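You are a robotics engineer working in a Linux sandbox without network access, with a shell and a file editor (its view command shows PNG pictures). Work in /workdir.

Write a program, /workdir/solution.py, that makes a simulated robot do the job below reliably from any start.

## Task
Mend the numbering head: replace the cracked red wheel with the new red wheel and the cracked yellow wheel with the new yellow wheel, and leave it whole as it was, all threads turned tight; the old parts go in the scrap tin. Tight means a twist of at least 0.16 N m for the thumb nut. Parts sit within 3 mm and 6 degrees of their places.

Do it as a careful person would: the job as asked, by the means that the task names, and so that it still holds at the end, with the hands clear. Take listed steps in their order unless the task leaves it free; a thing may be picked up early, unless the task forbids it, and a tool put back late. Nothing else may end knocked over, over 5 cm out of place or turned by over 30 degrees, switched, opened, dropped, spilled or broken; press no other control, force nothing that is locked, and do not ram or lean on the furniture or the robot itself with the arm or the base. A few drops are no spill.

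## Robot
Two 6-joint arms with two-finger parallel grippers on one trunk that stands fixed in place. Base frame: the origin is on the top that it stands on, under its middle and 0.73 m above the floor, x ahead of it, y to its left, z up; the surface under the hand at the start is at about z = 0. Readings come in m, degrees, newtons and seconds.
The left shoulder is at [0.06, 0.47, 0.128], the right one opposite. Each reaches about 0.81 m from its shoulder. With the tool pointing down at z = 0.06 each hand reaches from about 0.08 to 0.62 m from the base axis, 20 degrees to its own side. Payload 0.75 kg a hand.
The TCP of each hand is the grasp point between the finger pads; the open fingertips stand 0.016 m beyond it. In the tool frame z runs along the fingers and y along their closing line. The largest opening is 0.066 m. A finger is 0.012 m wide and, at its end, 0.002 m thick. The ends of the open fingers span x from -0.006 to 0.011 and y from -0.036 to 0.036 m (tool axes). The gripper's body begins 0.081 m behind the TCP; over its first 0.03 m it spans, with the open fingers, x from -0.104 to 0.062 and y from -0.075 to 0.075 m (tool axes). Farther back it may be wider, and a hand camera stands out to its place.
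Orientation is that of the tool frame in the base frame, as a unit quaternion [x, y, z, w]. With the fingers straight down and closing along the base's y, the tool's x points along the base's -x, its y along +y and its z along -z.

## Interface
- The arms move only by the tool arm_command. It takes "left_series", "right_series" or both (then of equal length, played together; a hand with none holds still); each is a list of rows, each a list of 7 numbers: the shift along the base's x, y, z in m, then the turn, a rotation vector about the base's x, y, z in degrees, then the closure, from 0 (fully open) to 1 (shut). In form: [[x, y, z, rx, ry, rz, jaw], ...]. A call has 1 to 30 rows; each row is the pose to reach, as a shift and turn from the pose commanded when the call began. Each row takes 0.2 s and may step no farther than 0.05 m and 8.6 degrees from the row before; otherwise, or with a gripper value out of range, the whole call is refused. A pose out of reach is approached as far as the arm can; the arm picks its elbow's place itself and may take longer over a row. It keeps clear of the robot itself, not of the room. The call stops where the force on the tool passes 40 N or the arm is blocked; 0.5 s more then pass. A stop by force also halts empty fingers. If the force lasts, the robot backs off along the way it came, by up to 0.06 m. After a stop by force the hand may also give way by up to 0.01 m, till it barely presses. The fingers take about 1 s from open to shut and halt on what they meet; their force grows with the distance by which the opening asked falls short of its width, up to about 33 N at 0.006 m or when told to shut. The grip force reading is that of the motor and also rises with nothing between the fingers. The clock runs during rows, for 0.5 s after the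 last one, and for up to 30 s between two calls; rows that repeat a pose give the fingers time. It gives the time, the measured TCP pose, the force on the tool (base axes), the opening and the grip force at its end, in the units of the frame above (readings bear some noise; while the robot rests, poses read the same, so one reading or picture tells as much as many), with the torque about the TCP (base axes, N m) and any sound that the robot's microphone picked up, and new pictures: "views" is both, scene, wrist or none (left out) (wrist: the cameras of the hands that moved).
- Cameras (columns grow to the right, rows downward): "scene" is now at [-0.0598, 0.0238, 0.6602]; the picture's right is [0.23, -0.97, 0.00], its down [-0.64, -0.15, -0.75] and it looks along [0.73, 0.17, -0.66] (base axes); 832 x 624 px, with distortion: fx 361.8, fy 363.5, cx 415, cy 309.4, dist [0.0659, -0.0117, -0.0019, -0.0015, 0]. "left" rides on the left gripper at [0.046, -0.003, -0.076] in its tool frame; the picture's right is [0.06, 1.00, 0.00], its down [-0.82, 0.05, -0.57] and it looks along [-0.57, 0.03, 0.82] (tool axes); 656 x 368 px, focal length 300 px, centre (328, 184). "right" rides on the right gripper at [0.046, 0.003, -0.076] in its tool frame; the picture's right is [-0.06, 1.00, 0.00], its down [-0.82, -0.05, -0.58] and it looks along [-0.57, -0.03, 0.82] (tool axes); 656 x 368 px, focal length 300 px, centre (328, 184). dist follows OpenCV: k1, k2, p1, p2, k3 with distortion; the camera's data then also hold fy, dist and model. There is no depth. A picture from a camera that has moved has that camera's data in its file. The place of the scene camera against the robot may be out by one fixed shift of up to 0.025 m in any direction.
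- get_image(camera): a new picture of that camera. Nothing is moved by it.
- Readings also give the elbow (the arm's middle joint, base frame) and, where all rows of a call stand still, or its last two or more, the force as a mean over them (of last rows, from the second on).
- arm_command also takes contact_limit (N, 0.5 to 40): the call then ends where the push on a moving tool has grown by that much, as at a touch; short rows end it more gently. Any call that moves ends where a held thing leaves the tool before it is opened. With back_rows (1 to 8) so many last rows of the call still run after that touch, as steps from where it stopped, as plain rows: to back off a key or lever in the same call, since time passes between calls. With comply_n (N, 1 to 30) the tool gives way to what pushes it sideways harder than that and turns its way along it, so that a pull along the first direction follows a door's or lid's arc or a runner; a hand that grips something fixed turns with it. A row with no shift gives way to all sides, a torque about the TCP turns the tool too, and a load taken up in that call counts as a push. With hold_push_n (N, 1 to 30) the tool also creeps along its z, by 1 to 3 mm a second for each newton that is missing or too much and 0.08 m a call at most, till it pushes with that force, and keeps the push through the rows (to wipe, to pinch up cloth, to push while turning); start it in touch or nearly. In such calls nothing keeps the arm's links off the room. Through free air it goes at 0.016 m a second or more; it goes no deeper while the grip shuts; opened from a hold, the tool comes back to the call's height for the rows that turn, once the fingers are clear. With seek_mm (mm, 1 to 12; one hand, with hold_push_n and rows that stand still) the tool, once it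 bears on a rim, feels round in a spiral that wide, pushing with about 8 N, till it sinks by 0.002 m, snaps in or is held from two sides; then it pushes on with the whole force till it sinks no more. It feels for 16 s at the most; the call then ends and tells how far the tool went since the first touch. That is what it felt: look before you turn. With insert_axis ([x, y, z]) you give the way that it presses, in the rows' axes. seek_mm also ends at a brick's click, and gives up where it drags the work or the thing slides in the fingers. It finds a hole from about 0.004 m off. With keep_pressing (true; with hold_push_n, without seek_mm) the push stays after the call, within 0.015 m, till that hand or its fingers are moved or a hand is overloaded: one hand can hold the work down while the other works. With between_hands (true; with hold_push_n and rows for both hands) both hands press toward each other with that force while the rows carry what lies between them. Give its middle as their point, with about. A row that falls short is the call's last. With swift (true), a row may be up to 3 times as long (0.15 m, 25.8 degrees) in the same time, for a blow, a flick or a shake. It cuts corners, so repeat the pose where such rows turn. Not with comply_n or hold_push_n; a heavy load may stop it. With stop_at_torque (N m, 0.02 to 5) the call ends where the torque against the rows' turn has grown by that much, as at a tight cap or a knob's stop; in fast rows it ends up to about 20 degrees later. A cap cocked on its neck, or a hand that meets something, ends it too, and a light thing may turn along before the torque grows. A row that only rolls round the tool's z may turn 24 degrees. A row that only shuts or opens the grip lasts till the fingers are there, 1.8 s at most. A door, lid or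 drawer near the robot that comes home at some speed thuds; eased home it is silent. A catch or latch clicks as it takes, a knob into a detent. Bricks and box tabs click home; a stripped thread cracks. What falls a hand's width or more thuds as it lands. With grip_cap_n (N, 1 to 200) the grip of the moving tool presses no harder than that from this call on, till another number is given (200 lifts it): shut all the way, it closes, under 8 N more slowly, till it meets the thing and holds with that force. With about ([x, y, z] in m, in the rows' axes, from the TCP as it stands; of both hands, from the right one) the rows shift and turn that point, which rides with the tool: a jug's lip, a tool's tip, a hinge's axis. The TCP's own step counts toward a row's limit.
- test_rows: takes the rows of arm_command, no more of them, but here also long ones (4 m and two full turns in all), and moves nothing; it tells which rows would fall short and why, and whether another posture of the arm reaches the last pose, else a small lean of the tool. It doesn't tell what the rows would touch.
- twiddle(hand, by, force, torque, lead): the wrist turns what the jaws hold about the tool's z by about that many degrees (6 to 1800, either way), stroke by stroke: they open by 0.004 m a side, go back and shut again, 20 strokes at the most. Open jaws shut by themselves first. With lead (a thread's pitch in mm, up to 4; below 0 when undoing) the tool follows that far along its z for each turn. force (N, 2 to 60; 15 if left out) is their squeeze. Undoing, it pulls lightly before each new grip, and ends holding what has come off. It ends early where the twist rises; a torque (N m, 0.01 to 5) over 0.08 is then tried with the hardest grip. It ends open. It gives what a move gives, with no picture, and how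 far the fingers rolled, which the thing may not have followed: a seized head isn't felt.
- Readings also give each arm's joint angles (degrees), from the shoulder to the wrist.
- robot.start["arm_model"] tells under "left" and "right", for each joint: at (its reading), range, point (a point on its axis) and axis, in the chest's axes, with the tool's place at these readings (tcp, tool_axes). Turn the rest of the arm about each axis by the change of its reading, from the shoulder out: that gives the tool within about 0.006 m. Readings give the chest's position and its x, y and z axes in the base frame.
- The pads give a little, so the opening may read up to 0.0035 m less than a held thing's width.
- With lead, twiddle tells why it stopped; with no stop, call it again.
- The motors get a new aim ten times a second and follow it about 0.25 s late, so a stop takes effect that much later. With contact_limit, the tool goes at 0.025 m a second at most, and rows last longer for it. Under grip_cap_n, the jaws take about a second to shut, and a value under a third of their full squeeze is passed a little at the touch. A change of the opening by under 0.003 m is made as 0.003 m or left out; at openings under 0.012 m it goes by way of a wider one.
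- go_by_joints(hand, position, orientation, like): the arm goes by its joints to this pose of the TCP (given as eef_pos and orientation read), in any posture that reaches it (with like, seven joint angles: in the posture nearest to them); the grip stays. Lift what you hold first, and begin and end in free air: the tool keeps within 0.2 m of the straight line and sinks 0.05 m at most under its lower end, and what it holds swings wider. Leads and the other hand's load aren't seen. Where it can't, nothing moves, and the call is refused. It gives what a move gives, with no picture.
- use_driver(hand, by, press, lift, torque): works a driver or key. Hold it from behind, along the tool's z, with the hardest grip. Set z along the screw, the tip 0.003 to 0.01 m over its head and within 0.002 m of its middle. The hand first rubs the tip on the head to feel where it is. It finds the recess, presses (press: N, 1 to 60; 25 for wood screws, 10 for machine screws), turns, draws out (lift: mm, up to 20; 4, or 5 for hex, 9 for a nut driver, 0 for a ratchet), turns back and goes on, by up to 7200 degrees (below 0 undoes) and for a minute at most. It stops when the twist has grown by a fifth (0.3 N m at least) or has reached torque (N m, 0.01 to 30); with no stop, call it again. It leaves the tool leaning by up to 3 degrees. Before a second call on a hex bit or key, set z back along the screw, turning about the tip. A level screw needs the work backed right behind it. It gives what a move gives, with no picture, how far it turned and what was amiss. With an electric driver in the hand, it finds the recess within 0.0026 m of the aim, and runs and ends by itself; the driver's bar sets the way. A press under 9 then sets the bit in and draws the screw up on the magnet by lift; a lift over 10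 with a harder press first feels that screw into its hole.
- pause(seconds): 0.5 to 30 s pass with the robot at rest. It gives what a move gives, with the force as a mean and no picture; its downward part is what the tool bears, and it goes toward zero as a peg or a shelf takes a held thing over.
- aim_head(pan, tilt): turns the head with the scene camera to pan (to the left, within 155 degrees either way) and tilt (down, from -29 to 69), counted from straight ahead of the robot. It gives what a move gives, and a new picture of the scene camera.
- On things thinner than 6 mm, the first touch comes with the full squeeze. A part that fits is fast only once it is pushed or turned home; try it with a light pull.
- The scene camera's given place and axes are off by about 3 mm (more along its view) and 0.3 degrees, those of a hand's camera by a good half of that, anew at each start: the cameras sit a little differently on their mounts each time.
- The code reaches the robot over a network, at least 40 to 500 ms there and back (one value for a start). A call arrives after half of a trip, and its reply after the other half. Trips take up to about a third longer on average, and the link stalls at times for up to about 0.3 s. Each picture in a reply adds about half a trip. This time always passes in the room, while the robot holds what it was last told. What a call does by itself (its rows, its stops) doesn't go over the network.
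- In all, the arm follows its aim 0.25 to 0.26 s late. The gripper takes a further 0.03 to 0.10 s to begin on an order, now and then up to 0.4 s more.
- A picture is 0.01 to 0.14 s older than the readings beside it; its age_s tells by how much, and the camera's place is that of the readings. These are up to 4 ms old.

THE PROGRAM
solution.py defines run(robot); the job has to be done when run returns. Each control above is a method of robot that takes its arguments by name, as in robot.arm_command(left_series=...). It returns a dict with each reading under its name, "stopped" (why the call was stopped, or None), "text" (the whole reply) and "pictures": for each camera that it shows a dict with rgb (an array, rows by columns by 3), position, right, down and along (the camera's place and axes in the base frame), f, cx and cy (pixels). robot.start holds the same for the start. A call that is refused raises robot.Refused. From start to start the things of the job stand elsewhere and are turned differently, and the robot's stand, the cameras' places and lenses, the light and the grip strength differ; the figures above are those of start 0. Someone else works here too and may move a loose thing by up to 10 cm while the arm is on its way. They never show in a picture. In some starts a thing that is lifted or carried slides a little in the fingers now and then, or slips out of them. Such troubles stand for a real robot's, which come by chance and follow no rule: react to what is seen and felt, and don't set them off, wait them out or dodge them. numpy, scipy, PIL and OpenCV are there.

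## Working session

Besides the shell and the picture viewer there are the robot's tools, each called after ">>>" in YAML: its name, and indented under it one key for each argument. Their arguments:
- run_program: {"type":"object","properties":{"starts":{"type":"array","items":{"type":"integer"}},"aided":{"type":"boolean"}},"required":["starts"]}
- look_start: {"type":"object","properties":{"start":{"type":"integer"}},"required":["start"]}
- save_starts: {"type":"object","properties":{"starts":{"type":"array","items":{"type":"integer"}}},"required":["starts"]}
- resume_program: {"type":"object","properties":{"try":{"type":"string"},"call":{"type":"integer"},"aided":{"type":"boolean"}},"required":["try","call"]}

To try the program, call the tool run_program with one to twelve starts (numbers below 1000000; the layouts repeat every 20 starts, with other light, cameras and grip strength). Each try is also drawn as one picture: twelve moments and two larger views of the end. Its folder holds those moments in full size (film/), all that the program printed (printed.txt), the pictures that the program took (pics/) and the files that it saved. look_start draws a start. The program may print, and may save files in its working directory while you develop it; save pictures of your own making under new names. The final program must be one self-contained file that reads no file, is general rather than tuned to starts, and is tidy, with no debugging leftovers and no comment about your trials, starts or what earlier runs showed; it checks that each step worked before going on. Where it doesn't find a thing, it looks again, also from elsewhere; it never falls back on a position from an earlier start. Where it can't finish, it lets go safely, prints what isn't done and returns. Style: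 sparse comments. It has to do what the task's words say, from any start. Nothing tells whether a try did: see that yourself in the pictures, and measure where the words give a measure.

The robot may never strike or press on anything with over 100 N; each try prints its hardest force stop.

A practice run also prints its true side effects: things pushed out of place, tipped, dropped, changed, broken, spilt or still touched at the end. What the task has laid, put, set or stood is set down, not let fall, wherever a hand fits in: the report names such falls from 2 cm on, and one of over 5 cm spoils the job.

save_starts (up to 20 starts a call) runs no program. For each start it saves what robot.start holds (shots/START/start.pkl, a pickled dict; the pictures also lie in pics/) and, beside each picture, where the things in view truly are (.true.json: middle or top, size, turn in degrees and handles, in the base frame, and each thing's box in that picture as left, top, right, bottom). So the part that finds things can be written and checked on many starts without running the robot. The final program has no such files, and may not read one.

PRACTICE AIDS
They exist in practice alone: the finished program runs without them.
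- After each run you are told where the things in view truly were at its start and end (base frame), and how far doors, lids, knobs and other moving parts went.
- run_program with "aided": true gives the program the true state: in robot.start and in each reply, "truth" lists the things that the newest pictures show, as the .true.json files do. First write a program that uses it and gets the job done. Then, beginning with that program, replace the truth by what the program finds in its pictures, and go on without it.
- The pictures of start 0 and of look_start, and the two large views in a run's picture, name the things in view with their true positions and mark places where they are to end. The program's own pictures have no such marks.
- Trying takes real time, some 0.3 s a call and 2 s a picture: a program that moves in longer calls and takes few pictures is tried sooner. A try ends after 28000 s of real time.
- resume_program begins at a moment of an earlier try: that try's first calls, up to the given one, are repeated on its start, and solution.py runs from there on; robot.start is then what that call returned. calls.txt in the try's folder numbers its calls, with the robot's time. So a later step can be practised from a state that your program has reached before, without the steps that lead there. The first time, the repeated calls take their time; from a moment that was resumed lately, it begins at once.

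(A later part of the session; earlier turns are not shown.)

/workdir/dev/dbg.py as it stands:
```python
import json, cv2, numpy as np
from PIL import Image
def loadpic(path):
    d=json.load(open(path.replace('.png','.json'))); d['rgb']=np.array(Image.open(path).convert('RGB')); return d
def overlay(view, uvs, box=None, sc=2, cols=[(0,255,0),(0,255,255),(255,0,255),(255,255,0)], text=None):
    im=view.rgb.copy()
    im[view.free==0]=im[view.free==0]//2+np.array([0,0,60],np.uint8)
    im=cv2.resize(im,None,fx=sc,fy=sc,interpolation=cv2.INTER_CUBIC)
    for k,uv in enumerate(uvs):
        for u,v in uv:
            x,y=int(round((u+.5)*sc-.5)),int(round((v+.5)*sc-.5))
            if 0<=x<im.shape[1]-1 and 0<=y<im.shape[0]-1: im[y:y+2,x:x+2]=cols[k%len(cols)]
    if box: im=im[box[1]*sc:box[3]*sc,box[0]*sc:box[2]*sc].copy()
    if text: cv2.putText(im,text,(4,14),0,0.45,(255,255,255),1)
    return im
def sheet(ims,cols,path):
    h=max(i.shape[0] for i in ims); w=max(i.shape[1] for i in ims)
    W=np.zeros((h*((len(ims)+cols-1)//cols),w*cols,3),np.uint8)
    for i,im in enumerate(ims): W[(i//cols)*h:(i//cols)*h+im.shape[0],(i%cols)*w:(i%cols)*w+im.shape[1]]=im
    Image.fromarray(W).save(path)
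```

```bash
cd /workdir; cat dev/v1.py
```

```text
import math
import cv2
import numpy as np
from scipy.optimize import least_squares
from scipy.spatial import ConvexHull
from scipy.spatial.transform import Rotation

MM = 0.001

def rot(v):
    return Rotation.from_rotvec(v, degrees=True).as_matrix()
def rotvec(R):
    return Rotation.from_matrix(R[:3, :3]).as_rotvec(degrees=True)
def pose(p=(0, 0, 0), R=None):
    T = np.eye(4)
    T[:3, 3] = p
    if R is not None:
        T[:3, :3] = R[:3, :3]
    return T
def inv(T):
    return pose(-T[:3, :3].T @ T[:3, 3], T[:3, :3].T)
def apply(T, X):
    return np.asarray(X, float) @ T[:3, :3].T + T[:3, 3]

class Solid:
    def __init__(self, points, crease=50, traced=True):
        self.points = P = np.asarray(points, float) * MM
        hull = ConvexHull(P)
        self.planes = np.unique(hull.equations.round(9), axis=0)
        rows = []
        for i, tri in enumerate(hull.simplices):
            for k, j in enumerate(hull.neighbors[i]):
                n1, n2 = hull.equations[i, :3], hull.equations[j, :3]
                if j > i and n1 @ n2 < 0.9999:
                    a, b = np.delete(tri, k)
                    rows.append([P[a], P[b], n1, n2])
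        self.a, self.b, self.n1, self.n2 = np.array(rows).transpose(1, 0, 2)
        self.sharp = (self.n1 * self.n2).sum(1) < math.cos(math.radians(crease))
        self.traced = traced
    def edges(self, eye):
        f1 = (self.n1 * (eye - self.a)).sum(1) > 0
        f2 = (self.n2 * (eye - self.a)).sum(1) > 0
        seen = (f1 != f2) | (f1 & self.sharp)
        return self.a[seen], self.b[seen]
    def hides(self, X, eye):
        n, d = self.planes[:, :3], self.planes[:, 3] + 0.05 * MM
        u, v = X @ n.T + d, (eye - X) @ n.T
        t = -u / np.where(np.abs(v) < 1e-12, 1e-12, v)
        return np.where(v < 0, t, 0).max(1).clip(0) < np.where(v >= 0, t, 1).min(1)

def ring(r, z, n=24, x=0.0, phase=0.0):
    a = np.radians(phase + np.arange(n) * 360 / n)
    return np.c_[x + r * np.cos(a), r * np.sin(a), np.full(n, z)]
def lathe(profile, n=24, x=0.0, phase=0.0, **kw):
    return Solid(np.vstack([ring(r, z, n, x, phase) for r, z in profile]), **kw)
def box(x0, x1, y, z0, z1, r=0.0):
    P = []
    for sx, cx in ((-1, x0 + r), (1, x1 - r)):
        for sy in (-1, 1):
            for sz, cz in ((-1, z0 + r), (1, z1 - r)):
                for d in ((1, 0, 0), (0, 1, 0), (0, 0, 1), (.71, .71, 0), (.71, 0, .71), (0, .71, .71)):
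                    P.append([cx + sx * r * d[0], sy * (y - r + r * d[1]), cz + sz * r * d[2]])
    return Solid(np.unique(P, axis=0))

class View:
    def __init__(self, pic):
        self.rgb = pic['rgb']
        R = np.c_[pic['right'], pic['down'], pic['along']]
        self.read = pose(pic['position'], Rotation.from_matrix(R).as_matrix())
        self.f, self.c = pic['f'], np.array([pic['cx'], pic['cy']])
        r, g, b = cv2.split(np.log(cv2.GaussianBlur(self.rgb.astype(np.float32), (0, 0), 0.7) + 20))
        self.tone = cv2.merge([(r + g + b) / 3, 1.5 * (r - g), (r + g) / 2 - b])
        self.free = np.ones(self.rgb.shape[:2], np.uint8)
    def project(self, Xc):
        return self.f * Xc[..., :2] / np.maximum(Xc[..., 2:], 1e-3) + self.c
    def is_free(self, uv):
        h, w = self.free.shape
        u, v = np.round(uv).astype(int).T
        ok = (u > 2) & (u < w - 3) & (v > 2) & (v < h - 3)
        return ok & (self.free[v.clip(0, h - 1), u.clip(0, w - 1)] > 0)

def sample(img, uv):
    uv = uv.astype(np.float32)
    flat = uv.reshape(uv.shape[0], -1, 2)
    out = cv2.remap(img, flat[..., 0], flat[..., 1], cv2.INTER_LINEAR, borderMode=cv2.BORDER_REPLICATE)
    return out.reshape(uv.shape[:-1] + img.shape[2:])

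def outline(view, solids, T, s, gap=3.0, ids=False):
    eye = inv(T)[:3, 3] / s
    X, D, I = [], [], []
    for k, solid in enumerate(solids):
        if solid.traced:
            a, b = solid.edges(eye)
            n = np.linalg.norm(view.project(apply(T, a * s)) - view.project(apply(T, b * s)), axis=1)
            n = np.round(n / gap + 0.3).astype(int).clip(0, 200)
            e = np.repeat(np.arange(len(n)), n)
            t = (np.arange(len(e)) - np.repeat(np.cumsum(n) - n, n) + 0.5) / n[e]
            X.append(a[e] + t[:, None] * (b - a)[e]); D.append((b - a)[e]); I.append(np.full(len(e), k))
    X, D, I = np.vstack(X), np.vstack(D), np.concatenate(I)
    keep = np.ones(len(X), bool)
    for solid in solids:
        keep &= ~solid.hides(X, eye)
    uv = view.project(apply(T, X * s))
    keep &= view.is_free(uv)
    t = view.project(apply(T, X * s + 1e-3 * D)) - uv
    t /= np.linalg.norm(t, axis=1, keepdims=True) + 1e-12
    out = X[keep] * s, uv[keep], np.c_[-t[keep, 1], t[keep, 0]]
    return out + (I[keep],) if ids else out

def edge_peaks(view, uv, n, reach):
    d = np.arange(-reach - 1, reach + 1.1, 0.5)
    t = np.c_[n[:, 1], -n[:, 0]]
    grid = uv[:, None, None] + d[None, :, None, None] * n[:, None, None] + np.array([-1.5, 0, 1.5])[None, None, :, None] * t[:, None, None]
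    p = sample(view.tone, grid).mean(2)
    g = np.linalg.norm(p[:, 2:] - p[:, :-2], axis=2)
    lo, mid, hi = g[:, :-2], g[:, 1:-1], g[:, 2:]
    peak = (mid >= lo) & (mid > hi)
    at = d[2:-2] + 0.25 * (lo - hi) / np.minimum(lo - 2 * mid + hi, -1e-6) * peak
    return at, peak * mid ** 2 / (mid ** 2 + 0.05 ** 2)

def fit(view, solids, T0, s, start=None, sd=(0.01, 3.0), reaches=(10, 5, 3), pivot=(0,0,0)):
    T = (T0 if start is None else start).copy()
    prior = np.diag(1 / np.r_[np.broadcast_to(sd[0], 3), np.radians(np.broadcast_to(sd[1], 3))] ** 2)
    for reach in reaches:
        X, uv, n = outline(view, solids, T, s)
        if len(X) < 20:
            return T, 0.0
        at, strength = edge_peaks(view, uv, n, reach)
        for sigma in np.geomspace(reach / 2, max(reach / 5, 0.7), 6):
            Xc = apply(T, X)
            off = at - ((view.project(Xc) - uv) * n).sum(1)[:, None]
            w = strength * np.exp(-0.5 * (off / sigma) ** 2)
            w /= w.sum(1, keepdims=True) + 0.15
            g = np.c_[n, -(n * Xc[:, :2]).sum(1) / Xc[:, 2]] * (view.f / Xc[:, 2:]) @ T[:3, :3]
            J = np.c_[g, np.cross(X, g)]
            D = inv(T0) @ T
            k = 0.15 / sigma ** 2
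            H = k * (J.T * w.sum(1)) @ J + prior
            step = np.linalg.solve(H, k * J.T @ (w * off).sum(1) - prior @ np.r_[D[:3, 3], np.radians(rotvec(D))])
            T = T @ pose(step[:3], rot(np.degrees(step[3:])))
    return T, float(w.sum(1).mean())

def slide(view, solids, T, s, reach):
    X, uv, n = outline(view, solids, T, s, gap=4)
    gx, gy = (cv2.Sobel(view.tone, cv2.CV_32F, *o) / 8 for o in ((1, 0), (0, 1)))
    score = np.zeros((2 * reach + 1,) * 2, np.float32)
    bins = np.round(np.arctan2(n[:, 1], n[:, 0]) * 8 / np.pi).astype(int) % 8
    for b in np.unique(bins):
        c, sn = math.cos(b * np.pi / 8), math.sin(b * np.pi / 8)
        g = (((gx * c + gy * sn) ** 2).sum(2) - 2*((gy * c - gx * sn) ** 2).sum(2)).clip(0)
        g = np.pad(cv2.GaussianBlur(g / (g + 0.05 ** 2) * view.free, (0, 0), 1.5), reach)
        for u, v in np.round(uv[bins == b]).astype(int):
            score += g[v:v + 2 * reach + 1, u:u + 2 * reach + 1]
    v, u = np.unravel_index(score.argmax(), score.shape)
    c = uv.mean(0) - view.c
    a, b = np.r_[c, view.f], np.r_[c + [u - reach, v - reach], view.f]
    w = np.cross(a, b) / np.linalg.norm(a) / np.linalg.norm(b)
    return pose(R=rot(np.degrees(w))) @ T, score.max()/len(X)
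```

```bash
cd /workdir; cat dev/h2.py; cat dev/log.py
```

```text
DOWN = np.diag([-1.0, 1.0, -1.0])
FINGER = np.array([[12.8, 13.1, -8.7], [8.0, 0.55, 17.1], [-2.2, 0.3, 16.0], [-17.6, 4.5, -28.7]]) * MM
TIP = 0.016
SPAN = 0.066

def yawed(a, p=(0, 0, 0)):
    return pose(p, rot([0, 0, a]))
def up(d):
    return pose([0, 0, d])
def wrap(a):
    return (a + 180) % 360 - 180
def heading(T):
    return math.degrees(math.atan2(T[1, 0] - T[0, 1], T[0, 0] + T[1, 1]))
def lean(T):
    return math.degrees(math.acos(min(1.0, abs(T[2, 2]))))
def levelled(T):
    return yawed(heading(T), T[:3, 3])
def down(yaw, p=(0, 0, 0)):
    return yawed(yaw, p) @ pose(R=DOWN)
def disc(r, z, x=0.0):
    return Solid(np.vstack([ring(r, z, 20, x), [[x, 0, z - 0.05]]]))

def finger_lines(view, mount, width):
    return [view.project(apply(inv(mount), (FINGER + [0, width / 2, 0]) * [1, sign, 1])) for sign in (-1, 1)]

class Hand:
    def __init__(self, robot, side, start):
        self.robot, self.side = robot, side
        self.shoulder = np.array(start['arm_model'][side]['point'][0][:2])
        self.note(start)
        self.aim = self.read.copy()
        self.jaw = 0.0
        self.skew = np.eye(3)
        self.mount = inv(self.read) @ View(start['pictures'][side]).read
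    def note(self, reply):
        get = lambda k: reply[self.side + '_' + k]
        self.reply = reply
        self.read = pose(get('eef_pos'), Rotation.from_quat(get('orientation')).as_matrix())
        self.width = get('gripper_width')
        self.force = np.array(reply.get(self.side + '_mean force', get('contact_force')))
        self.torque = np.array(get('wrist_torque'))
        return reply
    def bearing(self, p):
        return math.degrees(math.atan2(*(p[:2] - self.shoulder)[::-1]))
    def twist(self, T):
        return wrap(heading(T[:3, :3] @ DOWN) - self.bearing(T[:3, 3]))
    @property
    def dR(self):
        Z = rot([0, 0, self.bearing(self.read[:3, 3])])
        return Z @ self.skew @ Z.T
    @property
    def T(self):
        return pose(self.read[:3, 3], self.dR @ self.read[:3, :3])
    def level(self, z):
        Z = rot([0, 0, self.bearing(self.read[:3, 3])])
        self.skew = Z.T @ rot(np.degrees(np.cross(z, [0, 0, 1]))) @ self.dR @ Z
    def off(self, goal):
        return goal[:3, 3] - self.read[:3, 3], rotvec(self.dR.T @ goal[:3, :3] @ self.read[:3, :3].T)
    def send(self, rows, **opts):
        series = [[*map(float, d), *map(float, w), self.jaw] for d, w in rows]
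        reply = self.note(self.robot.arm_command(**{self.side + '_series': series}, **opts))
        d, w = rows[-1]
        self.aim = pose(self.aim[:3, 3] + d, rot(w) @ self.aim[:3, :3])
        if reply['stopped']:
            self.aim = self.read.copy() if 'measured one' in reply['stopped'] else pose(self.read[:3, 3], self.aim)
        log('       aim-read', (self.aim - self.read)[:3, 3] / MM, rotvec(self.aim[:3, :3] @ self.read[:3, :3].T))
        return reply
    def anchor(self, T):
        self.note(self.robot.go_by_joints(hand=self.side, position=T[:3, 3].tolist(), orientation=Rotation.from_matrix(T[:3, :3]).as_quat().tolist(), like=list(self.reply[self.side + '_joint angles'])))
        self.aim = T.copy()
        log('       aim-read', (self.aim - self.read)[:3, 3] / MM, rotvec(self.aim[:3, :3] @ self.read[:3, :3].T))
    def shift(self, d=(0, 0, 0), w=(0, 0, 0), step=0.03, turn=8.0, rest=0, **opts):
        d, w = np.array(d, float), np.array(w, float)
        n = math.ceil(max(np.linalg.norm(d) / step, np.linalg.norm(w) / turn, 1e-6))
        rows = [(d * k / n, w * k / n) for k in range(1, n + 1)]
        return self.send(rows + rows[-1:] * rest, **opts)
    def rise(self, z):
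        for _ in range(4):
            if self.read[2, 3] < z - 0.005:
                self.shift([0, 0, z + 0.008 - self.read[2, 3]], step=0.025)
    def roll(self, by, turn=23.0, **opts):
        return self.shift(w=-by * self.aim[:3, 2], turn=turn, **opts)
    def open(self, width, rest=0):
        self.jaw = float(np.clip(1 - width / SPAN, 0, 1))
        self.shift(rest=rest)
    def shut(self, force):
        self.jaw = 1.0
        self.shift(rest=1, grip_cap_n=force)
    def go(self, goal, step=0.04):
        p, q = self.read[:3, 3], goal[:3, 3]
        by = self.twist(goal) - self.twist(self.T) + self.bearing(q) - self.bearing(p)
        along = np.clip(by, -8 * max(np.linalg.norm(q - p) / step, 3), 8 * max(np.linalg.norm(q - p) / step, 3))
        if abs(by - along) > 1:
            self.roll(by - along)
        self.shift(*self.off(goal), step=step)
    def settle(self, goal, tol=0.001, ztol=None, wtol=1.5, tries=6):
        for k in range(tries):
            d, w = self.off(goal)
            if np.hypot(*d[:2]) < tol and abs(d[2]) < (ztol or 1.5 * tol) and np.linalg.norm(w) < wtol:
                return True
            self.shift(d * 0.85, w * 0.85, step=0.02)
        return False
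    def look(self):
        view = View(self.robot.get_image(camera=self.side)['pictures'][self.side])
        mask = np.zeros_like(view.free)
        for (c, a, b, d), x in zip(finger_lines(view, self.mount, self.width), (-50, 700)):
            cv2.fillPoly(mask, [np.array([(x, c[1] - 5), c, a, b, d, b + 4 * (d - b), (x, 900)]).round().astype(np.int32)], 1)
        view.free = 1 - cv2.dilate(mask, np.ones((9, 9), np.uint8))
        view.T = self.T @ self.mount
        return view
    def calibrate(self):
        view = self.look()
        def marks(x):
            out = []
            for line in finger_lines(view, pose(x) @ self.mount, self.width):
                for a, b, n in zip(line, line[1:], (25, 8, 30)):
                    t = (b - a) / np.linalg.norm(b - a)
                    out += [[*(a + (b - a) * k), -t[1], t[0]] for k in np.linspace(0.15, 0.85, n)]
            return np.array(out)
        x = np.zeros(3)
        for reach in (16, 8, 4, 2):
            m = marks(x)
            at, strength = edge_peaks(view, m[:, :2], m[:, 2:], reach)
            best = (np.arange(len(m)), (strength * np.exp(-0.5 * (at / reach) ** 2)).argmax(1))
            miss = lambda x: (((marks(x) - m)[:, :2] * m[:, 2:]).sum(1) - at[best]) * strength[best]
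            x = least_squares(miss, x, loss='cauchy', f_scale=reach / 4, x_scale=MM).x
        log('mount', x / MM, np.median(np.abs(miss(x))))
        self.mount = pose(x) @ self.mount

import pickle, time, traceback, os
np.set_printoptions(precision=2, suppress=True, linewidth=220)
_LOG = open('log.txt', 'a')
_N = {'call': 0, 'pic': 0, 't': 0}
def log(*a):
    print(*[round(x, 3) if isinstance(x, (float, np.floating)) else x for x in a], file=_LOG, flush=True)
class Spy:
    def __init__(self, robot):
        self.r = robot; self.start = robot.start; self.Refused = robot.Refused; self.truth = robot.start.get('truth')
    def __getattr__(self, name):
        f = getattr(self.r, name)
        def call(**kw):
            r = f(**kw); _N['call'] += 1
            if r.get('truth') is not None and name == 'get_image': self.truth = r['truth']
            if 't' in r and name != 'get_image':
                for side in ('left', 'right'):
                    rows = kw.get(side + '_series')
                    if rows or kw.get('hand') == side:
                        R = Rotation.from_quat(r[side + '_orientation']).as_matrix()
                        z = R[:, 2]
                        log('  #%d %.0f' % (_N['call'], r['t']), side[0].upper(), ('%dr' % len(rows), np.r_[np.array(rows[-1][:3]) * 1000, rows[-1][3:]].round(1).tolist()) if rows else name,
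                            '> p', (np.array(r[side + '_eef_pos']) * 1000).round(1).tolist(), 'z', np.degrees(z[:2]).round(1).tolist(), 'yaw %.1f' % heading(R @ DOWN), 'F', np.round(r.get(side + '_mean force', r[side + '_contact_force']), 1).tolist(), 'Tz', r[side + '_wrist_torque'][2],
                            'w %.1f/%.0f' % (r[side + '_gripper_width'] * 1000, r[side + '_gripper_force']), {k: v for k, v in kw.items() if 'series' not in k} or '', r['stopped'] or '',
                            {k: v for k, v in r.items() if not k.startswith(('left_', 'right_', 'chest', 'head', 'text', 'truth', 'pictures', 'left joints', 'right joints')) and k not in ('t', 'stopped')} or '')
            if r.get('pictures'):
                for p in r['pictures'].values(): p['n'] = _N['call']
            return r
        return call
_View = View.__init__
def _view(self, pic):
    _View(self, pic); self.n = pic.get('n', 0); self.pic = {k: v for k, v in pic.items() if k != 'rgb'}; self.raw = pic['rgb']
View.__init__ = _view
def keep(view, **meta):
    os.makedirs('v', exist_ok=True)
    f = 'v/%04d' % view.n
    if not os.path.exists(f + '.png'): cv2.imwrite(f + '.png', view.raw[..., ::-1])
    with open(f + '.pkl', 'ab') as o: pickle.dump(dict(meta, pic=view.pic, T=getattr(view, 'T', None), free=cv2.imencode('.png', view.free)[1]), o)
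_fit = fit
def fit(view, solids, T0, s, **kw):
    T, q = _fit(view, solids, T0, s, **kw)
    keep(view, T0=T0, fit=T, s=s, q=q, kw=kw, solids=[(x.points / MM, x.traced) for x in solids], uv=outline(view, solids, T, s)[1].astype(np.float32))
    return T, q
```

```bash
cd /workdir; cat dev/x2.py; cat dev/col.py; cat dev/rect.py
```

```text
PITCH = 13.93
def wheel(z=0):
    return [lathe([(22, z), (22, z + 12.6)], 10, phase=18), disc(9.5, z + PITCH), disc(3.9, z + PITCH + 0.1)]
def plate(z=0):
    return [box(-24, 40, 23, z, z + 10), disc(3.9, z + 10.1), disc(3.5, z + 10.1, 31)]
def nut(z=0):
    return [lathe([(8, z), (8, z + 4.3)]), lathe([(14, z + 4.3), (14, z + 15), (13, z + 16)]), disc(3.9, z + 16.1)]
BASE = [box(-60, 60, 43, 0, 20, 2), box(-24, 40, 23, 20, 30), lathe([(3, 30), (3, 97), (1.5, 100)], 12, x=31), lathe([(3.5, 30), (3.5, 105.5), (2.5, 107.5)], 12)]
class Part:
    def __init__(self, name, shape, seat, width, tips, height, x=0):
        self.name, self.shape, self.seat, self.width, self.tips, self.height, self.x = name, shape, seat, width, tips, height, x
        self.solids, self.seated = shape(), shape(seat)
        self.at = None
def truth(robot, name):
    for t in robot.truth:
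        if t['name'] == name and 'centre' in t: return t
def show(T):
    return [round(float(v), 1) for v in (*T[:3, 3] * 1000, *np.degrees(T[:2, 2]), heading(T if T[2, 2] > 0 else T[:3, :3] @ DOWN))]
class Job:
    def __init__(self, robot):
        self.robot = robot
        self.L, self.R = (Hand(robot, side, robot.start) for side in ('left', 'right'))
        W = lambda name, k: Part(name, wheel, 30 + k * PITCH, 41.85, 3.5, PITCH)
        self.white, self.oldred, self.blue, self.oldyellow = (W(n, k) for k, n in enumerate(('white wheel', 'cracked red wheel', 'blue wheel', 'cracked yellow wheel')))
        self.red, self.yellow = W('red wheel', 1), W('yellow wheel', 3)
        self.plate = Part('end plate', plate, 85.7, 46, 2.0, 10, 6)
        self.nut = Part('thumb nut', nut, 95.7, 28, 5.5, 16)
        self.stack = [self.white, self.oldred, self.blue, self.oldyellow, self.plate, self.nut]
    def solids(self, without=None):
        return BASE + [x for p in self.stack if p is not without for x in p.seated]
    def tell(self, *parts):
        self.robot.get_image(camera='scene')
        log('TRUTH', [(n,) + tuple(truth(self.robot, n)[k] for k in ('centre', 'yaw', 'tilt')) for n in [p.name for p in parts] + ['service block'] if truth(self.robot, n)])
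    def track(self, hand, view, solids, W, wide=0, sd=(0.02, 2.0), level=True):
        T0 = inv(hand.T @ hand.mount) @ W
        T1 = slide(view, solids, T0, self.s, wide)[0] if wide else None
        T, q = fit(view, solids, T0, self.s, start=T1, sd=sd)
        if level:
            hand.level((hand.T @ hand.mount @ T)[:3, 2])
        N = hand.T @ hand.mount @ T
        log('  track', view.n, 'q %.2f' % q, show(N), 'skew', rotvec(hand.skew))
        if q < 0.45: raise RuntimeError('lost')
        return levelled(N) if level else N
    def head(self, hand, view=None, wide=0, without=None, sd=(0.02, 2.0)):
        self.W = self.track(hand, view or hand.look(), self.solids(without), self.W, wide, sd)
    def inhand(self, hand, part, view):
        T, q = fit(view, part.solids, inv(hand.mount) @ self.H, self.s, sd=(0.004, 2.0))
        if q < 0.45 or hand.width < 0.02: raise RuntimeError('not held')
        self.H = hand.mount @ T
        log('  inhand', view.n, 'q %.2f' % q, show(pose(R=DOWN) @ self.H))
        uv = view.project(apply(T, np.vstack([x.points for x in part.solids]) * self.s))
        mask = np.zeros_like(view.free)
        cv2.fillConvexPoly(mask, cv2.convexHull(uv.round().astype(np.int32)), 1)
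        view.free = view.free & (1 - cv2.dilate(mask, np.ones((9, 9), np.uint8)))
        return view
    def grip(self, part, yaw):
        return down(yaw, [part.x * MM * self.s, 0, part.tips * MM + TIP])
    def seat(self, part):
        return self.W @ up(part.seat * MM * self.s)
    def travel(self, hand, goal):
        z = self.W[2, 3] + 0.165
        hand.rise(z)
        hand.go(pose([*goal[:2, 3], max(z, goal[2, 3])], goal))
    def onto(self, hand, part, G, locate, heights):
        hand.open(part.width * MM * self.s + (0.012 if part is self.nut else 0.018))
        for k, h in enumerate(heights):
            hand.settle(up(h) @ locate(None) @ G, 0.003 if h > 0.03 else 0.0012, wtol=3 if h > 0.03 else 1.5, tries=4)
            locate(k)
        hand.settle(locate(None) @ G, 0.0012, tries=4)
        self.H = inv(hand.T) @ locate(None)
        log('at grip', show(inv(locate(None)) @ hand.T))
    def onto_seated(self, hand, part, yaw):
        def locate(k):
            if k is not None: self.head(hand, wide=20 if k == 0 else 0)
            return self.seat(part)
        G = self.grip(part, yaw)
        self.travel(hand, self.seat(part) @ G)
        self.onto(hand, part, G, locate, (0.04, 0.018, 0.003))
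    def take_off(self, hand, part, yaw):
        log('== take off', part.name)
        self.onto_seated(hand, part, yaw)
        hand.shut(25)
        self.inhand(hand, part, hand.look())
        self.draw(hand, part)
    def draw(self, hand, part):
        p = hand.read[:3, 3].copy()
        top = p[2] + (107.5 - part.seat + 12) * MM * self.s
        for k in range(8):
            d = np.r_[p[:2], top] - hand.read[:3, 3]
            if d[2] < 0.003: break
            hand.shift([d[0] * 0.5, d[1] * 0.5, min(d[2] + 0.008, 0.03)], step=0.004, contact_limit=7)
        else: raise RuntimeError('stuck')
        self.stack.remove(part)
        self.head(hand, self.inhand(hand, part, hand.look()))
        self.tell(part)
    def set_down(self, hand, part, xy, yaw):
        log('== set down', part.name)
        goal = yawed(yaw, [*xy, self.W[2, 3]]) @ inv(self.H)
        self.travel(hand, goal)
        hand.settle(up(0.04) @ goal, 0.004, wtol=3)
        self.inhand(hand, part, hand.look())
        goal = yawed(yaw, [*xy, self.W[2, 3]]) @ inv(self.H)
        hand.settle(up(0.012) @ goal, 0.003, wtol=2)
        hand.shift([0, 0, -0.026], step=0.004, contact_limit=5)
        part.at = levelled(hand.T @ self.H)
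        log('down at', show(hand.T @ self.H))
        hand.open(hand.width + 0.016, rest=1)
        hand.rise(hand.read[2, 3] + 0.04)
        part.at = self.track(hand, hand.look(), part.solids, part.at, 12)
        self.tell(part)
    def pick(self, hand, part, yaw):
        log('== pick', part.name)
        def locate(k):
            if k is not None: part.at = self.track(hand, hand.look(), part.solids, part.at, 40 if k == 0 else 0, sd=(0.02, (1, 1, 6)))
            return part.at
        G = self.grip(part, yaw)
        self.travel(hand, part.at @ G)
        self.onto(hand, part, G, locate, (0.06, 0.02, 0.004))
        hand.shut(25)
        hand.rise(hand.read[2, 3] + 0.025)
        self.inhand(hand, part, hand.look())
    def put_on(self, hand, part):
        log('== put on', part.name)
        top = 107.5 * MM * self.s
        at = lambda z: self.W @ up(z) @ inv(self.H)
        self.travel(hand, at(top + 0.025))
        for h, tol in ((0.025, 0.003), (0.010, 0.001), (0.004, 0.0006)):
            hand.settle(at(top + h), tol, ztol=0.002, wtol=1)
            self.head(hand, self.inhand(hand, part, hand.look()), wide=20 if h > 0.02 else 0)
            log('rel', show(inv(self.W) @ hand.T @ self.H))
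        hand.settle(at(top + 0.003), 0.0006, ztol=0.002, wtol=1)
        log('rel', show(inv(self.W) @ hand.T @ self.H))
        depth = lambda: top - (inv(self.W) @ hand.T @ self.H)[2, 3]
        for k in range(4):
            d, w = hand.off(at(top))
            hand.shift([d[0] * .7, d[1] * .7, -0.004], step=0.004)
            log('rel', show(inv(self.W) @ hand.T @ self.H), 'depth', depth() * 1000)
            if depth() > 0.004 or hand.force[2] > 6: break
        self.head(hand, self.inhand(hand, part, hand.look()))
        log('rel', show(inv(self.W) @ hand.T @ self.H), 'depth', depth() * 1000)
        if depth() < 0.003:
            r = hand.shift(rest=3, hold_push_n=6, seek_mm=4)
            self.head(hand, self.inhand(hand, part, hand.look()))
            log('rel', show(inv(self.W) @ hand.T @ self.H), 'depth', depth() * 1000)
        if depth() < 0.002: raise RuntimeError('not on')
        if part is self.nut: return
        for k in range(10):
            d, w = hand.off(at(part.seat * MM * self.s))
            hand.shift([d[0] * .5, d[1] * .5, max(d[2] - 0.003, -0.015)], w * 0.5, step=0.006)
            log('rel', show(inv(self.W) @ hand.T @ self.H), 'seat', part.seat * self.s)
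            if hand.force[2] > 8 or d[2] > -0.001: break
        self.head(hand, self.inhand(hand, part, hand.look()))
        hand.open(hand.width + 0.014, rest=1)
        self.stack.append(part)
        hand.rise(hand.read[2, 3] + 0.04)
        self.head(hand)
        self.tell(part)
    def recentre(self, hand, twist):
        n = self.nut
        hand.open(0.038)
        hand.roll(twist - hand.twist(hand.T))
        v = hand.look()
        self.head(hand, v, without=n, wide=10)
        N = self.track(hand, v, n.solids, self.seat(n), level=False, sd=(0.004, 0.3))
        n.seat = (N[2, 3] - self.W[2, 3]) / MM / self.s; log('nut seat', n.seat)
        hand.settle(up(0.001) @ self.seat(n) @ self.grip(n, hand.bearing(self.W[:3, 3]) + twist - heading(self.W)), 0.0013, ztol=0.003, wtol=3, tries=3)
    def unscrew(self, hand):
        log('== unscrew')
        n = self.nut
        yaw0 = lambda: hand.bearing(self.W[:3, 3]) - 160 - heading(self.W)
        self.travel(hand, self.seat(n) @ self.grip(n, yaw0()))
        hand.anchor(hand.read)
        self.onto_seated(hand, n, yaw0())
        for k in range(10):
            hand.shut(20)
            if hand.width < 0.023: raise RuntimeError('grip')
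            hand.roll(320)
            z = hand.read[2, 3]
            if k >= 4:
                r = hand.shift([0, 0, 0.036], step=0.00121, contact_limit=4)
                if hand.read[2, 3] > z + 0.005 and hand.force[2] > -6: break
            self.recentre(hand, -160)
        self.draw(hand, n)
    def screw(self, hand):
        log('== screw')
        n = self.nut
        self.stack.append(n)
        for k in range(10):
            t0 = hand.twist(hand.T)
            for half in (0.5, 1):
                r = hand.roll((-160 - hand.twist(hand.T)) * half, turn=10, stop_at_torque=0.1)
                if r['stopped']: break
            if r['stopped']:
                for j in range(10):
                    hand.roll(-2, rest=2)
                    if abs(hand.torque[2]) > 0.32: break
                self.tell(n)
                if abs(hand.torque[2]) > 0.2: break
            self.recentre(hand, 160)
            self.tell(n)
            hand.shut(25)
        hand.open(0.04); hand.rise(0.17); self.head(hand)
    def spot(self):
        best = None
        for x in np.arange(-0.27, -0.1, 0.01):
            for y in np.arange(-0.08, 0.081, 0.01):
                p = apply(self.W, [x, y, 0])[:2]
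                if not 0.22 < np.linalg.norm(p - self.L.shoulder) < 0.55: continue
                c = min([np.linalg.norm(p - q.at[:2, 3]) for q in self.loose] + [np.hypot(x, y) - 0.06])
                if best is None or c > best[0]: best = c, p
        return best[1]
    def run(self):
        L, robot = self.L, self.robot
        b = truth(robot, 'service block'); self.s = b['size'][0] / 0.12
        self.W = yawed(b['yaw'], [*b['centre'][:2], b['foot_top_z'][0]])
        self.R.go(down(0, [0.28, -0.47, 0.27]))
        L.go(self.W @ down(90, [0, 0, 0.18])); L.settle(self.W @ down(90, [0, 0, 0.18]), 0.003); L.calibrate()
        self.head(L, wide=45, sd=(0.02, 6))
        self.tell(self.red, self.yellow)
        self.loose = [self.red, self.yellow]
        for p in self.loose:
            t = truth(robot, p.name); p.at = yawed(t['yaw'], [*t['centre'][:2], self.W[2, 3]])
        def park(p):
            self.set_down(L, p, self.spot(), heading(self.W) + (0 if p is not self.nut else heading(L.T @ self.H) - heading(L.T[:3, :3] @ DOWN) + 180)); self.loose.append(p)
        self.unscrew(L); free = self.nut.seat; park(self.nut)
        self.take_off(L, self.plate, 180); park(self.plate)
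        for p in (self.oldyellow, self.blue, self.oldred):
            self.take_off(L, p, 162); park(p)
        for p in (self.red, self.blue, self.yellow):
            self.robot.get_image(camera='scene'); t = truth(robot, p.name)
            if t: p.at = yawed(heading(p.at), [*t['centre'][:2], self.W[2, 3]])
            self.pick(L, p, 162 - 36 * round(wrap(heading(p.at) - heading(self.W)) / 36))
            self.H = self.H @ yawed(-36 * round(wrap(heading(p.at) - heading(self.W)) / 36))
            self.put_on(L, p)
        self.pick(L, self.plate, 180); self.put_on(L, self.plate)
        self.nut.at = yawed(heading(self.W), self.nut.at[:3, 3]); self.nut.seat = free
        self.pick(L, self.nut, 180); self.put_on(L, self.nut); self.screw(L)
        self.tell(*self.stack)
def run(robot):
    try:
        Job(Spy(robot)).run()
    except Exception:
        log(traceback.format_exc()); print(traceback.format_exc()[-60:])
exec(open('/workdir/dev/rect.py').read().split("if __name__")[0]); exec(open('/workdir/dev/h2.py').read())
def hue(rgb):
    r,g,b=np.moveaxis(np.log(rgb.astype(np.float32)+6),-1,0)
    return np.stack([np.maximum(np.maximum(r,g),b),r-g,g-b],-1)
def board(v):
    x,y=np.mgrid[0.1:0.6:0.002,-0.5:0.7:0.002]
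    P=np.dstack([x,y,0*x+0.005]); uv=v.project(apply(inv(v.read),P))
    c=cv2.GaussianBlur(hue(sample(v.rgb,uv)),(0,0),1)
    warm=c[...,1]+c[...,2]; near=(abs(x-0.33)<0.17)&(abs(y-0.1)<0.45)
    ref=np.median(c[near&(warm<np.percentile(warm[near],45))],0)
    d=c-ref
    m=((np.hypot(d[...,1],d[...,2])<0.1)&(abs(d[...,0])<0.8)).astype(np.uint8)
    m=cv2.morphologyEx(m,cv2.MORPH_OPEN,np.ones((7,7),np.uint8))
    n,lab,stats,_=cv2.connectedComponentsWithStats(m)
    pts=P[lab==1+stats[1:,4].argmax()][:,:2]
    (cx,cy),(a,b),yaw=cv2.minAreaRect((pts*1000).astype(np.float32))
    if a<b: a,b,yaw=b,a,yaw+90
    return yawed(yaw,[cx*MM,cy*MM,0.005]),np.array([a,b])*MM/2,ref
S={}
for k in range(40):
    st=pickle.load(open(f'/workdir/shots/{k}/start.pkl','rb')); v=View(und(st['pictures']['scene']))
    B,half,ref=board(v); t=things(k); b=t['grey baize board']
    off=B[:2,3]-b['centre'][:2]
    print(k,off*1000,(half*2-b['size'][:2])*1000,'%.1f'%((heading(B)-b['yaw']+90)%180-90),ref,end=' | ' if k%2==0 else '\n')
    for cam in('scene','left','right'):
        v=View(und(st['pictures'][cam])); t=things(k,cam); o=np.r_[off,0] if cam=='scene' else 0
        def col(P):
            uv=v.project(apply(inv(v.read),P+o)); ok=v.is_free(uv)
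            return np.median(hue(sample(v.rgb,uv[None])[0])[ok],0) if ok.mean()>.3 else None
        g=np.mgrid[-1:1:30j,-1:1:10j].reshape(2,-1).T*half
        uv=v.project(apply(inv(v.read),apply(B,np.c_[g,0*g[:,0]]))); ok=v.is_free(uv)
        if cam!='scene': continue
        for n in('red wheel','yellow wheel','thumb nut'):
            if n in t and t[n]['tilt']==0:
                c=col(ring(0.015 if 'wheel' in n else 0.008,0.006)+t[n]['centre'])
                if c is not None: S.setdefault(n,[]).append(c-ref)
        if 'service block' in t:
            W=yawed(t['service block']['yaw'],[*t['service block']['centre'][:2],t['service block']['foot_top_z'][0]])
            S.setdefault('block',[]).append(col(apply(W,[[x,y,.02] for x in(-.048,-.04,.048) for y in np.linspace(-.035,.02,8)]))-ref)
        o=0
        S.setdefault('rim',[]).append(col(apply(B,[[x,sy*(half[1]+.004),0] for x in np.linspace(-.3,.3,20) for sy in(-1,1)]))-ref)
        S.setdefault('table',[]).append(col(apply(B,[[x,sy*(half[1]+.03),0] for x in np.linspace(-.3,.3,20) for sy in(-1,1)]))-ref)
for n,v in S.items(): print(n,len(v),np.mean(v,0),np.std(v,0),np.min(v,0),np.max(v,0))
import sys,json,pickle,cv2,numpy as np
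sys.path.insert(0,'/workdir/dev')
from dbg import *
exec(open('/workdir/dev/v1.py').read())
np.set_printoptions(precision=2,suppress=True,linewidth=200)
def und(pic):
    if 'dist' not in pic: return pic
    K=lambda fy:np.array([[pic['f'],0,pic['cx']],[0,fy,pic['cy']],[0,0,1]])
    return dict(pic,rgb=cv2.undistort(pic['rgb'],K(pic['fy']),np.array(pic['dist']),None,K(pic['f'])))
def things(k,c='scene'): return {t['name']:t for t in json.load(open(f'/workdir/shots/{k}/pics/000_{c}.true.json'))['things'] if 'centre' in t}
if __name__=='__main__':
    ims=[]; stats={}
    for k in range(40):
        st=pickle.load(open(f'/workdir/shots/{k}/start.pkl','rb'))
        v=View(und(st['pictures']['scene']))
        x,y=np.mgrid[0.6:0.1:-0.002,0.7:-0.45:-0.002]
        uv=v.project(apply(inv(v.read),np.dstack([x,y,0*x+0.015])))
        if k%3==0: ims.append(sample(v.rgb,uv))
    sheet(ims[:12],3,'/workdir/pics/m.png')
```

View /workdir/start0/pics/000_scene.png

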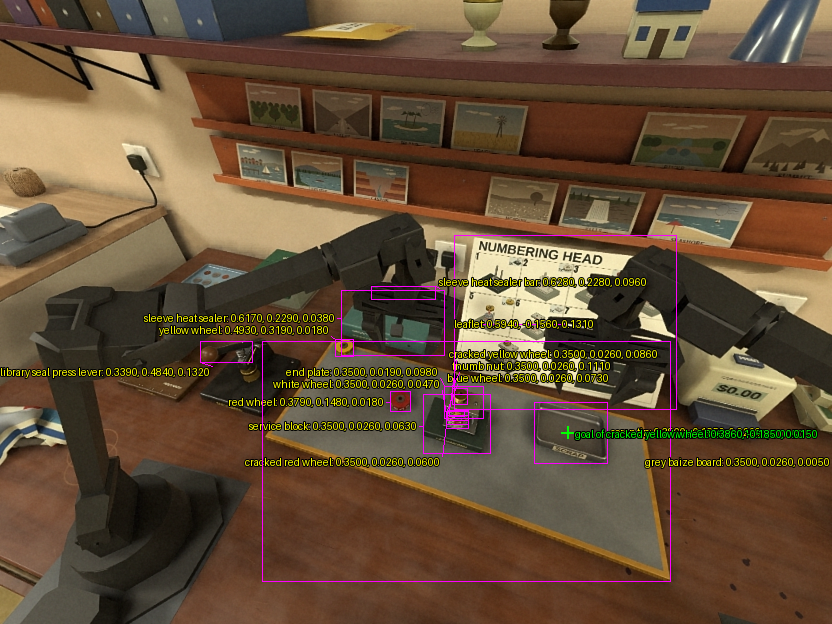

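```bash
cd /workdir; for f in dev/lg.py dev/vs.py dev/dbg.py dev/cal.py dev/crop.py dev/mont.py; do echo "## $f"; cat $f; done; ls runs/012_start0 runs/012_start1 runs/002_start0; ls runs/012_start0/v | wc -l; ls runs/012_start1/v | wc -l;  ls runs/011_start0/v | wc -l; ls shots/0 shots/0/pics; cat shots/0/pics/000_scene.true.json | head -c 3500
```

```text
## dev/lg.py
import sys,re
f=sys.argv[1]; a=int(sys.argv[2]) if len(sys.argv)>2 else 0; b=int(sys.argv[3]) if len(sys.argv)>3 else 10**9
n=0; out=[]
for l in open(f'runs/{f}/log.txt'):
    m=re.match(r'\s+#(\d+)',l)
    if m: n=int(m.group(1))
    if not a<=n<=b: continue
    l=l.rstrip()
    if 'aim-read' in l and out: out[-1]+=' A'+re.sub(r'\s+',' ',l.split('aim-read')[1]); continue
    l=re.sub(r'(?<![\d.])-?0\.0(?!\d)','0',l).replace(', ',' ').replace("'","")
    l=re.sub(r'\s+',' ',l); l=re.sub(r'\{stopped in.*','',l)
    out.append(l)
print('\n'.join(x[:230] for x in out))
## dev/vs.py
import sys,pickle,cv2,numpy as np
sys.path.insert(0,'/workdir/dev')
from dbg import sheet
def metas(run,n):
    f=open(f'/workdir/runs/{run}/v/{n:04d}.pkl','rb'); out=[]
    while True:
        try: out.append(pickle.load(f))
        except EOFError: return out
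def draw(run,n,box=None,sc=2):
    im=cv2.imread(f'/workdir/runs/{run}/v/{n:04d}.png')[...,::-1]
    im=(255*(im/255)**0.75).astype(np.uint8)
    im=cv2.resize(im,None,fx=sc,fy=sc,interpolation=cv2.INTER_CUBIC)
    txt=f'{run} {n}'
    for k,m in enumerate(metas(run,n)):
        if 'q' in m: txt+=' q%.2f'%m['q']
        for u,v in m.get('uv',[]):
            x,y=int(round((u+.5)*sc-.5)),int(round((v+.5)*sc-.5))
            if 0<=x<im.shape[1]-1 and 0<=y<im.shape[0]-1: im[y:y+(2 if sc>1 else 1),x:x+(2 if sc>1 else 1)]=[(0,255,0),(0,255,255),(255,0,255),(255,255,0)][k%4]
    if box: im=im[int(box[1]*sc):int(box[3]*sc),int(box[0]*sc):int(box[2]*sc)].copy()
    cv2.putText(im,txt,(4,14),0,0.45,(255,255,255),1)
    return im
if __name__=='__main__':
    sc=float(sys.argv[1]); cols=int(sys.argv[2]); box=None if sys.argv[3]=='-' else list(map(int,sys.argv[3].split(',')))
    ims=[]
    for a in sys.argv[4:]:
        if a.isdigit(): ims.append(draw(run,int(a),box,sc))
        else: run=a
    sheet(ims,cols,'/workdir/pics/m.png')
## dev/dbg.py
import json, cv2, numpy as np
from PIL import Image
def loadpic(path):
    d=json.load(open(path.replace('.png','.json'))); d['rgb']=np.array(Image.open(path).convert('RGB')); return d
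def overlay(view, uvs, box=None, sc=2, cols=[(0,255,0),(0,255,255),(255,0,255),(255,255,0)], text=None):
    im=view.rgb.copy()
    im[view.free==0]=im[view.free==0]//2+np.array([0,0,60],np.uint8)
    im=cv2.resize(im,None,fx=sc,fy=sc,interpolation=cv2.INTER_CUBIC)
    for k,uv in enumerate(uvs):
        for u,v in uv:
            x,y=int(round((u+.5)*sc-.5)),int(round((v+.5)*sc-.5))
            if 0<=x<im.shape[1]-1 and 0<=y<im.shape[0]-1: im[y:y+2,x:x+2]=cols[k%len(cols)]
    if box: im=im[box[1]*sc:box[3]*sc,box[0]*sc:box[2]*sc].copy()
    if text: cv2.putText(im,text,(4,14),0,0.45,(255,255,255),1)
    return im
def sheet(ims,cols,path):
    h=max(i.shape[0] for i in ims); w=max(i.shape[1] for i in ims)
    W=np.zeros((h*((len(ims)+cols-1)//cols),w*cols,3),np.uint8)
    for i,im in enumerate(ims): W[(i//cols)*h:(i//cols)*h+im.shape[0],(i%cols)*w:(i%cols)*w+im.shape[1]]=im
    Image.fromarray(W).save(path)
## dev/cal.py
import sys,pickle,glob,cv2,numpy as np
sys.path.insert(0,'/workdir/dev')
exec(open('/workdir/dev/v1.py').read()); exec(open('/workdir/dev/h2.py').read())
from vs import metas
np.set_printoptions(precision=2,suppress=True,linewidth=200)
def load(run,n,m):
    v=View(dict(m['pic'],rgb=cv2.imread(f'/workdir/runs/{run}/v/{n:04d}.png')[...,::-1].copy()))
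    v.free=cv2.imdecode(m['free'],0); v.T=m['T']; v.n=n; return v
def records(runs):
    for run in runs:
        for f in sorted(glob.glob(f'/workdir/runs/{run}/v/*.pkl')):
            n=int(f[-8:-4])
            for m in metas(run,n):
                if 'q' in m and m['q']>0.5: yield run,n,m
def kind(m):
    S=m['solids']
    if len(S)>3: return 'head'
    P=S[0][0]
    return 'wheel' if len(P)==20 else 'plate' if len(P)==8 else 'nut'
def calibrate(recs,build,x0,free,iters=3):
    x=dict(x0); data=[(load(r,n,m),m['fit'].copy(),m['s'],m) for r,n,m in recs]
    for it in range(iters):
        A=np.zeros((len(free),)*2); b=np.zeros(len(free)); qs=[]
        for i,(v,T,s,m) in enumerate(data):
            S=build(x,m); T,q=fit(v,S,T,s,sd=(0.01,m.get('tsd',2)),reaches=(3,2)); qs.append(q); data[i]=(v,T,s,m)
            X,uv,n,I=outline(v,S,T,s,ids=True); at,st=edge_peaks(v,uv,n,2.5)
            w=st*np.exp(-0.5*(at/1.2)**2); w/=w.sum(1,keepdims=True)+0.15; W=w.sum(1); r=(w*at).sum(1)/(W+1e-9)
            Xc=apply(T,X); g=np.c_[n,-(n*Xc[:,:2]).sum(1)/Xc[:,2]]*(v.f/Xc[:,2:])@T[:3,:3]
            Jp=np.c_[g,np.cross(X,g)]; Jx=np.zeros((len(X),len(free)))
            for j,k in enumerate(free):
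                S2=build(dict(x,**{k:x[k]+0.05}),m)
                for si,(a,c) in enumerate(zip(S,S2)):
                    D=(c.points-a.points)/0.05
                    if not np.abs(D).max()>1e-9: continue
                    sel=np.where(I==si)[0]
                    if not len(sel): continue
                    ia=np.linalg.norm(a.points[None]-a.a[:,None],axis=2).argmin(1); ib=np.linalg.norm(a.points[None]-a.b[:,None],axis=2).argmin(1)
                    e=a.b-a.a; t=(((X[sel]/s)[:,None]-a.a)*e).sum(2)/(e*e).sum(1); t=t.clip(0,1)
                    d=np.linalg.norm(a.a+t[...,None]*e-(X[sel]/s)[:,None],axis=2); k2=d.argmin(1); tt=t[np.arange(len(sel)),k2][:,None]
                    Jx[sel,j]=(g[sel]*(D[ia[k2]]*(1-tt)+D[ib[k2]]*tt)).sum(1)*s
            Hp=(Jp.T*W)@Jp+np.diag([1e3]*3+[3e3]*3); B=(Jx.T*W)@Jp
            A+=(Jx.T*W)@Jx-B@np.linalg.solve(Hp,B.T); b+=(Jx.T*W)@r-B@np.linalg.solve(Hp,(Jp.T*W)@r)
        dx=np.linalg.solve(A+np.eye(len(free))*5,b)*1.3
        for k,d in zip(free,dx): x[k]+=d
        print(it,'q %.3f'%np.mean(qs),{k:round(float(x[k]),2) for k in free})
    print('sd',dict(zip(free,np.sqrt(np.diag(np.linalg.inv(A+1e-6*np.eye(len(free))))).round(2).tolist())))
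    return x,data
## dev/crop.py
import sys
from PIL import Image, ImageDraw
out=sys.argv[1]; sc=int(sys.argv[2]); cols=int(sys.argv[3]); a=sys.argv[4:]
tiles=[]
for it in a:
    f,b=it.split(':'); x0,y0,x1,y1=map(int,b.split(','))
    im=Image.open(f).convert('RGB').crop((x0,y0,x1,y1)).resize(((x1-x0)*sc,(y1-y0)*sc),Image.BICUBIC)
    d=ImageDraw.Draw(im)
    for x in range((x0+19)//20*20,x1,20): d.line([((x-x0+.5)*sc,0),((x-x0+.5)*sc,6)],fill=(0,255,0)); d.text(((x-x0)*sc,7),str(x),fill=(0,255,0))
    for y in range((y0+19)//20*20,y1,20): d.line([(0,(y-y0+.5)*sc),(6,(y-y0+.5)*sc)],fill=(0,255,0)); d.text((7,(y-y0)*sc),str(y),fill=(0,255,0))
    tiles.append(im)
w=max(i.width for i in tiles); h=max(i.height for i in tiles)
W=Image.new('RGB',(w*cols,h*((len(tiles)+cols-1)//cols)))
for i,im in enumerate(tiles): W.paste(im,((i%cols)*w,(i//cols)*h))
W.save(out)
## dev/mont.py
import sys
from PIL import Image, ImageDraw
out=sys.argv[1]; cols=int(sys.argv[2]); sc=float(sys.argv[3]); fs=sys.argv[4:]
ims=[Image.open(f).convert('RGB') for f in fs]
ims=[im.resize((int(im.width*sc),int(im.height*sc)),Image.LANCZOS) for im in ims]
w=max(i.width for i in ims); h=max(i.height for i in ims)
W=Image.new('RGB',(w*cols,h*((len(ims)+cols-1)//cols)))
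for i,im in enumerate(ims):
    ImageDraw.Draw(im).text((3,3),'/'.join(fs[i].split('/')[-3:]),fill=(0,255,0))
    W.paste(im,((i%cols)*w,(i//cols)*h))
W.save(out)
runs/002_start0:
calls.txt
film.png
out.pkl
printed.txt
solution.py

runs/012_start0:
calls.txt
film.png
log.txt
printed.txt
solution.py
v

runs/012_start1:
calls.txt
film.png
log.txt
printed.txt
solution.py
v
118
168
22
shots/0:
pics
start.pkl

shots/0/pics:
000_left.json
000_left.png
000_left.true.json
000_right.json
000_right.png
000_right.true.json
000_scene.json
000_scene.png
000_scene.true.json
{"time_s": 0.0, "things": [{"name": "white wheel", "centre": [0.35, 0.026, 0.047], "size": [0.04, 0.042, 0.013], "yaw": -95.0, "tilt": 0, "foot_top_z": [0.04, 0.053], "box": [446, 415, 468, 428]}, {"name": "red wheel", "centre": [0.379, 0.148, 0.018], "size": [0.04, 0.042, 0.013], "yaw": -86.0, "tilt": 0, "foot_top_z": [0.011, 0.025], "box": [390, 391, 410, 411]}, {"name": "blue wheel", "centre": [0.35, 0.026, 0.073], "size": [0.04, 0.042, 0.013], "yaw": -95.0, "tilt": 0, "foot_top_z": [0.066, 0.08], "box": [447, 410, 468, 420]}, {"name": "yellow wheel", "centre": [0.493, 0.319, 0.018], "size": [0.04, 0.042, 0.013], "yaw": 40.0, "tilt": 0, "foot_top_z": [0.011, 0.025], "box": [335, 339, 353, 356]}, {"name": "end plate", "centre": [0.35, 0.019, 0.098], "size": [0.061, 0.044, 0.01], "yaw": -95.0, "tilt": 0, "foot_top_z": [0.093, 0.103], "box": [444, 386, 483, 418]}, {"name": "thumb nut", "centre": [0.35, 0.026, 0.111], "size": [0.027, 0.026, 0.014], "yaw": -95.0, "tilt": 0, "foot_top_z": [0.104, 0.118], "box": [452, 388, 467, 404]}, {"name": "cracked red wheel", "centre": [0.35, 0.026, 0.06], "size": [0.04, 0.042, 0.013], "yaw": -95.0, "tilt": 0, "foot_top_z": [0.053, 0.067], "box": [446, 411, 468, 424]}, {"name": "cracked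 yellow wheel", "centre": [0.35, 0.026, 0.086], "size": [0.04, 0.042, 0.013], "yaw": -95.0, "tilt": 0, "foot_top_z": [0.08, 0.093], "box": [449, 410, 464, 416]}, {"name": "scrap tin", "top": [0.386, -0.185, 0.015], "size": [0.111, 0.08], "yaw": -95.0}, {"name": "scrap tin", "centre": [0.386, -0.185, 0.022], "size": [0.121, 0.089, 0.022], "yaw": -95.0, "tilt": 0, "foot_top_z": [0.011, 0.033], "box": [534, 402, 607, 463]}, {"name": "service block", "centre": [0.35, 0.026, 0.063], "size": [0.115, 0.082, 0.103], "yaw": -95.0, "tilt": 0, "foot_top_z": [0.011, 0.114], "box": [423, 394, 490, 453]}, {"name": "grey baize board", "centre": [0.35, 0.026, 0.005], "size": [0.692, 0.268, 0.012], "yaw": -95.0, "tilt": 0, "foot_top_z": [0.0, 0.011], "box": [262, 341, 670, 581]}, {"name": "leaflet", "centre": [0.594, -0.156, 0.131], "size": [0.415, 0.19, 0.262], "yaw": -91.0, "tilt": 0, "foot_top_z": [0.0, 0.262], "box": [454, 235, 676, 409]}, {"name": "sleeve heat sealer bar", "centre": [0.628, 0.228, 0.096], "handles": [[0.63, 0.228, 0.116]], "moves": "turns", "axis": [-0.09, -1.0, 0.0], "pivot": [0.69, 0.223, 0.066], "now": -0.0, "shut_open": [0.0, 24.0], "box": [371, 286, 435, 299]}, {"name": "sleeve heat sealer", "centre": [0.617, 0.229, 0.038], "size": [0.22, 0.175, 0.076], "yaw": -95.0, "tilt": 0, "foot_top_z": [0.0, 0.076], "box": [341, 290, 444, 355]}, {"name": "library seal press lever", "centre": [0.339, 0.484, 0.132], "handles": [[0.314, 0.486, 0.167]], "moves": "turns", "axis": [-0.09, -1.0, 0.0], "pivot": [0.396, 0.479, 0.09], "now": -0.0, "shut_open": [0.0, 26.0], "box": [200, 341, 252, 362]}]}
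```

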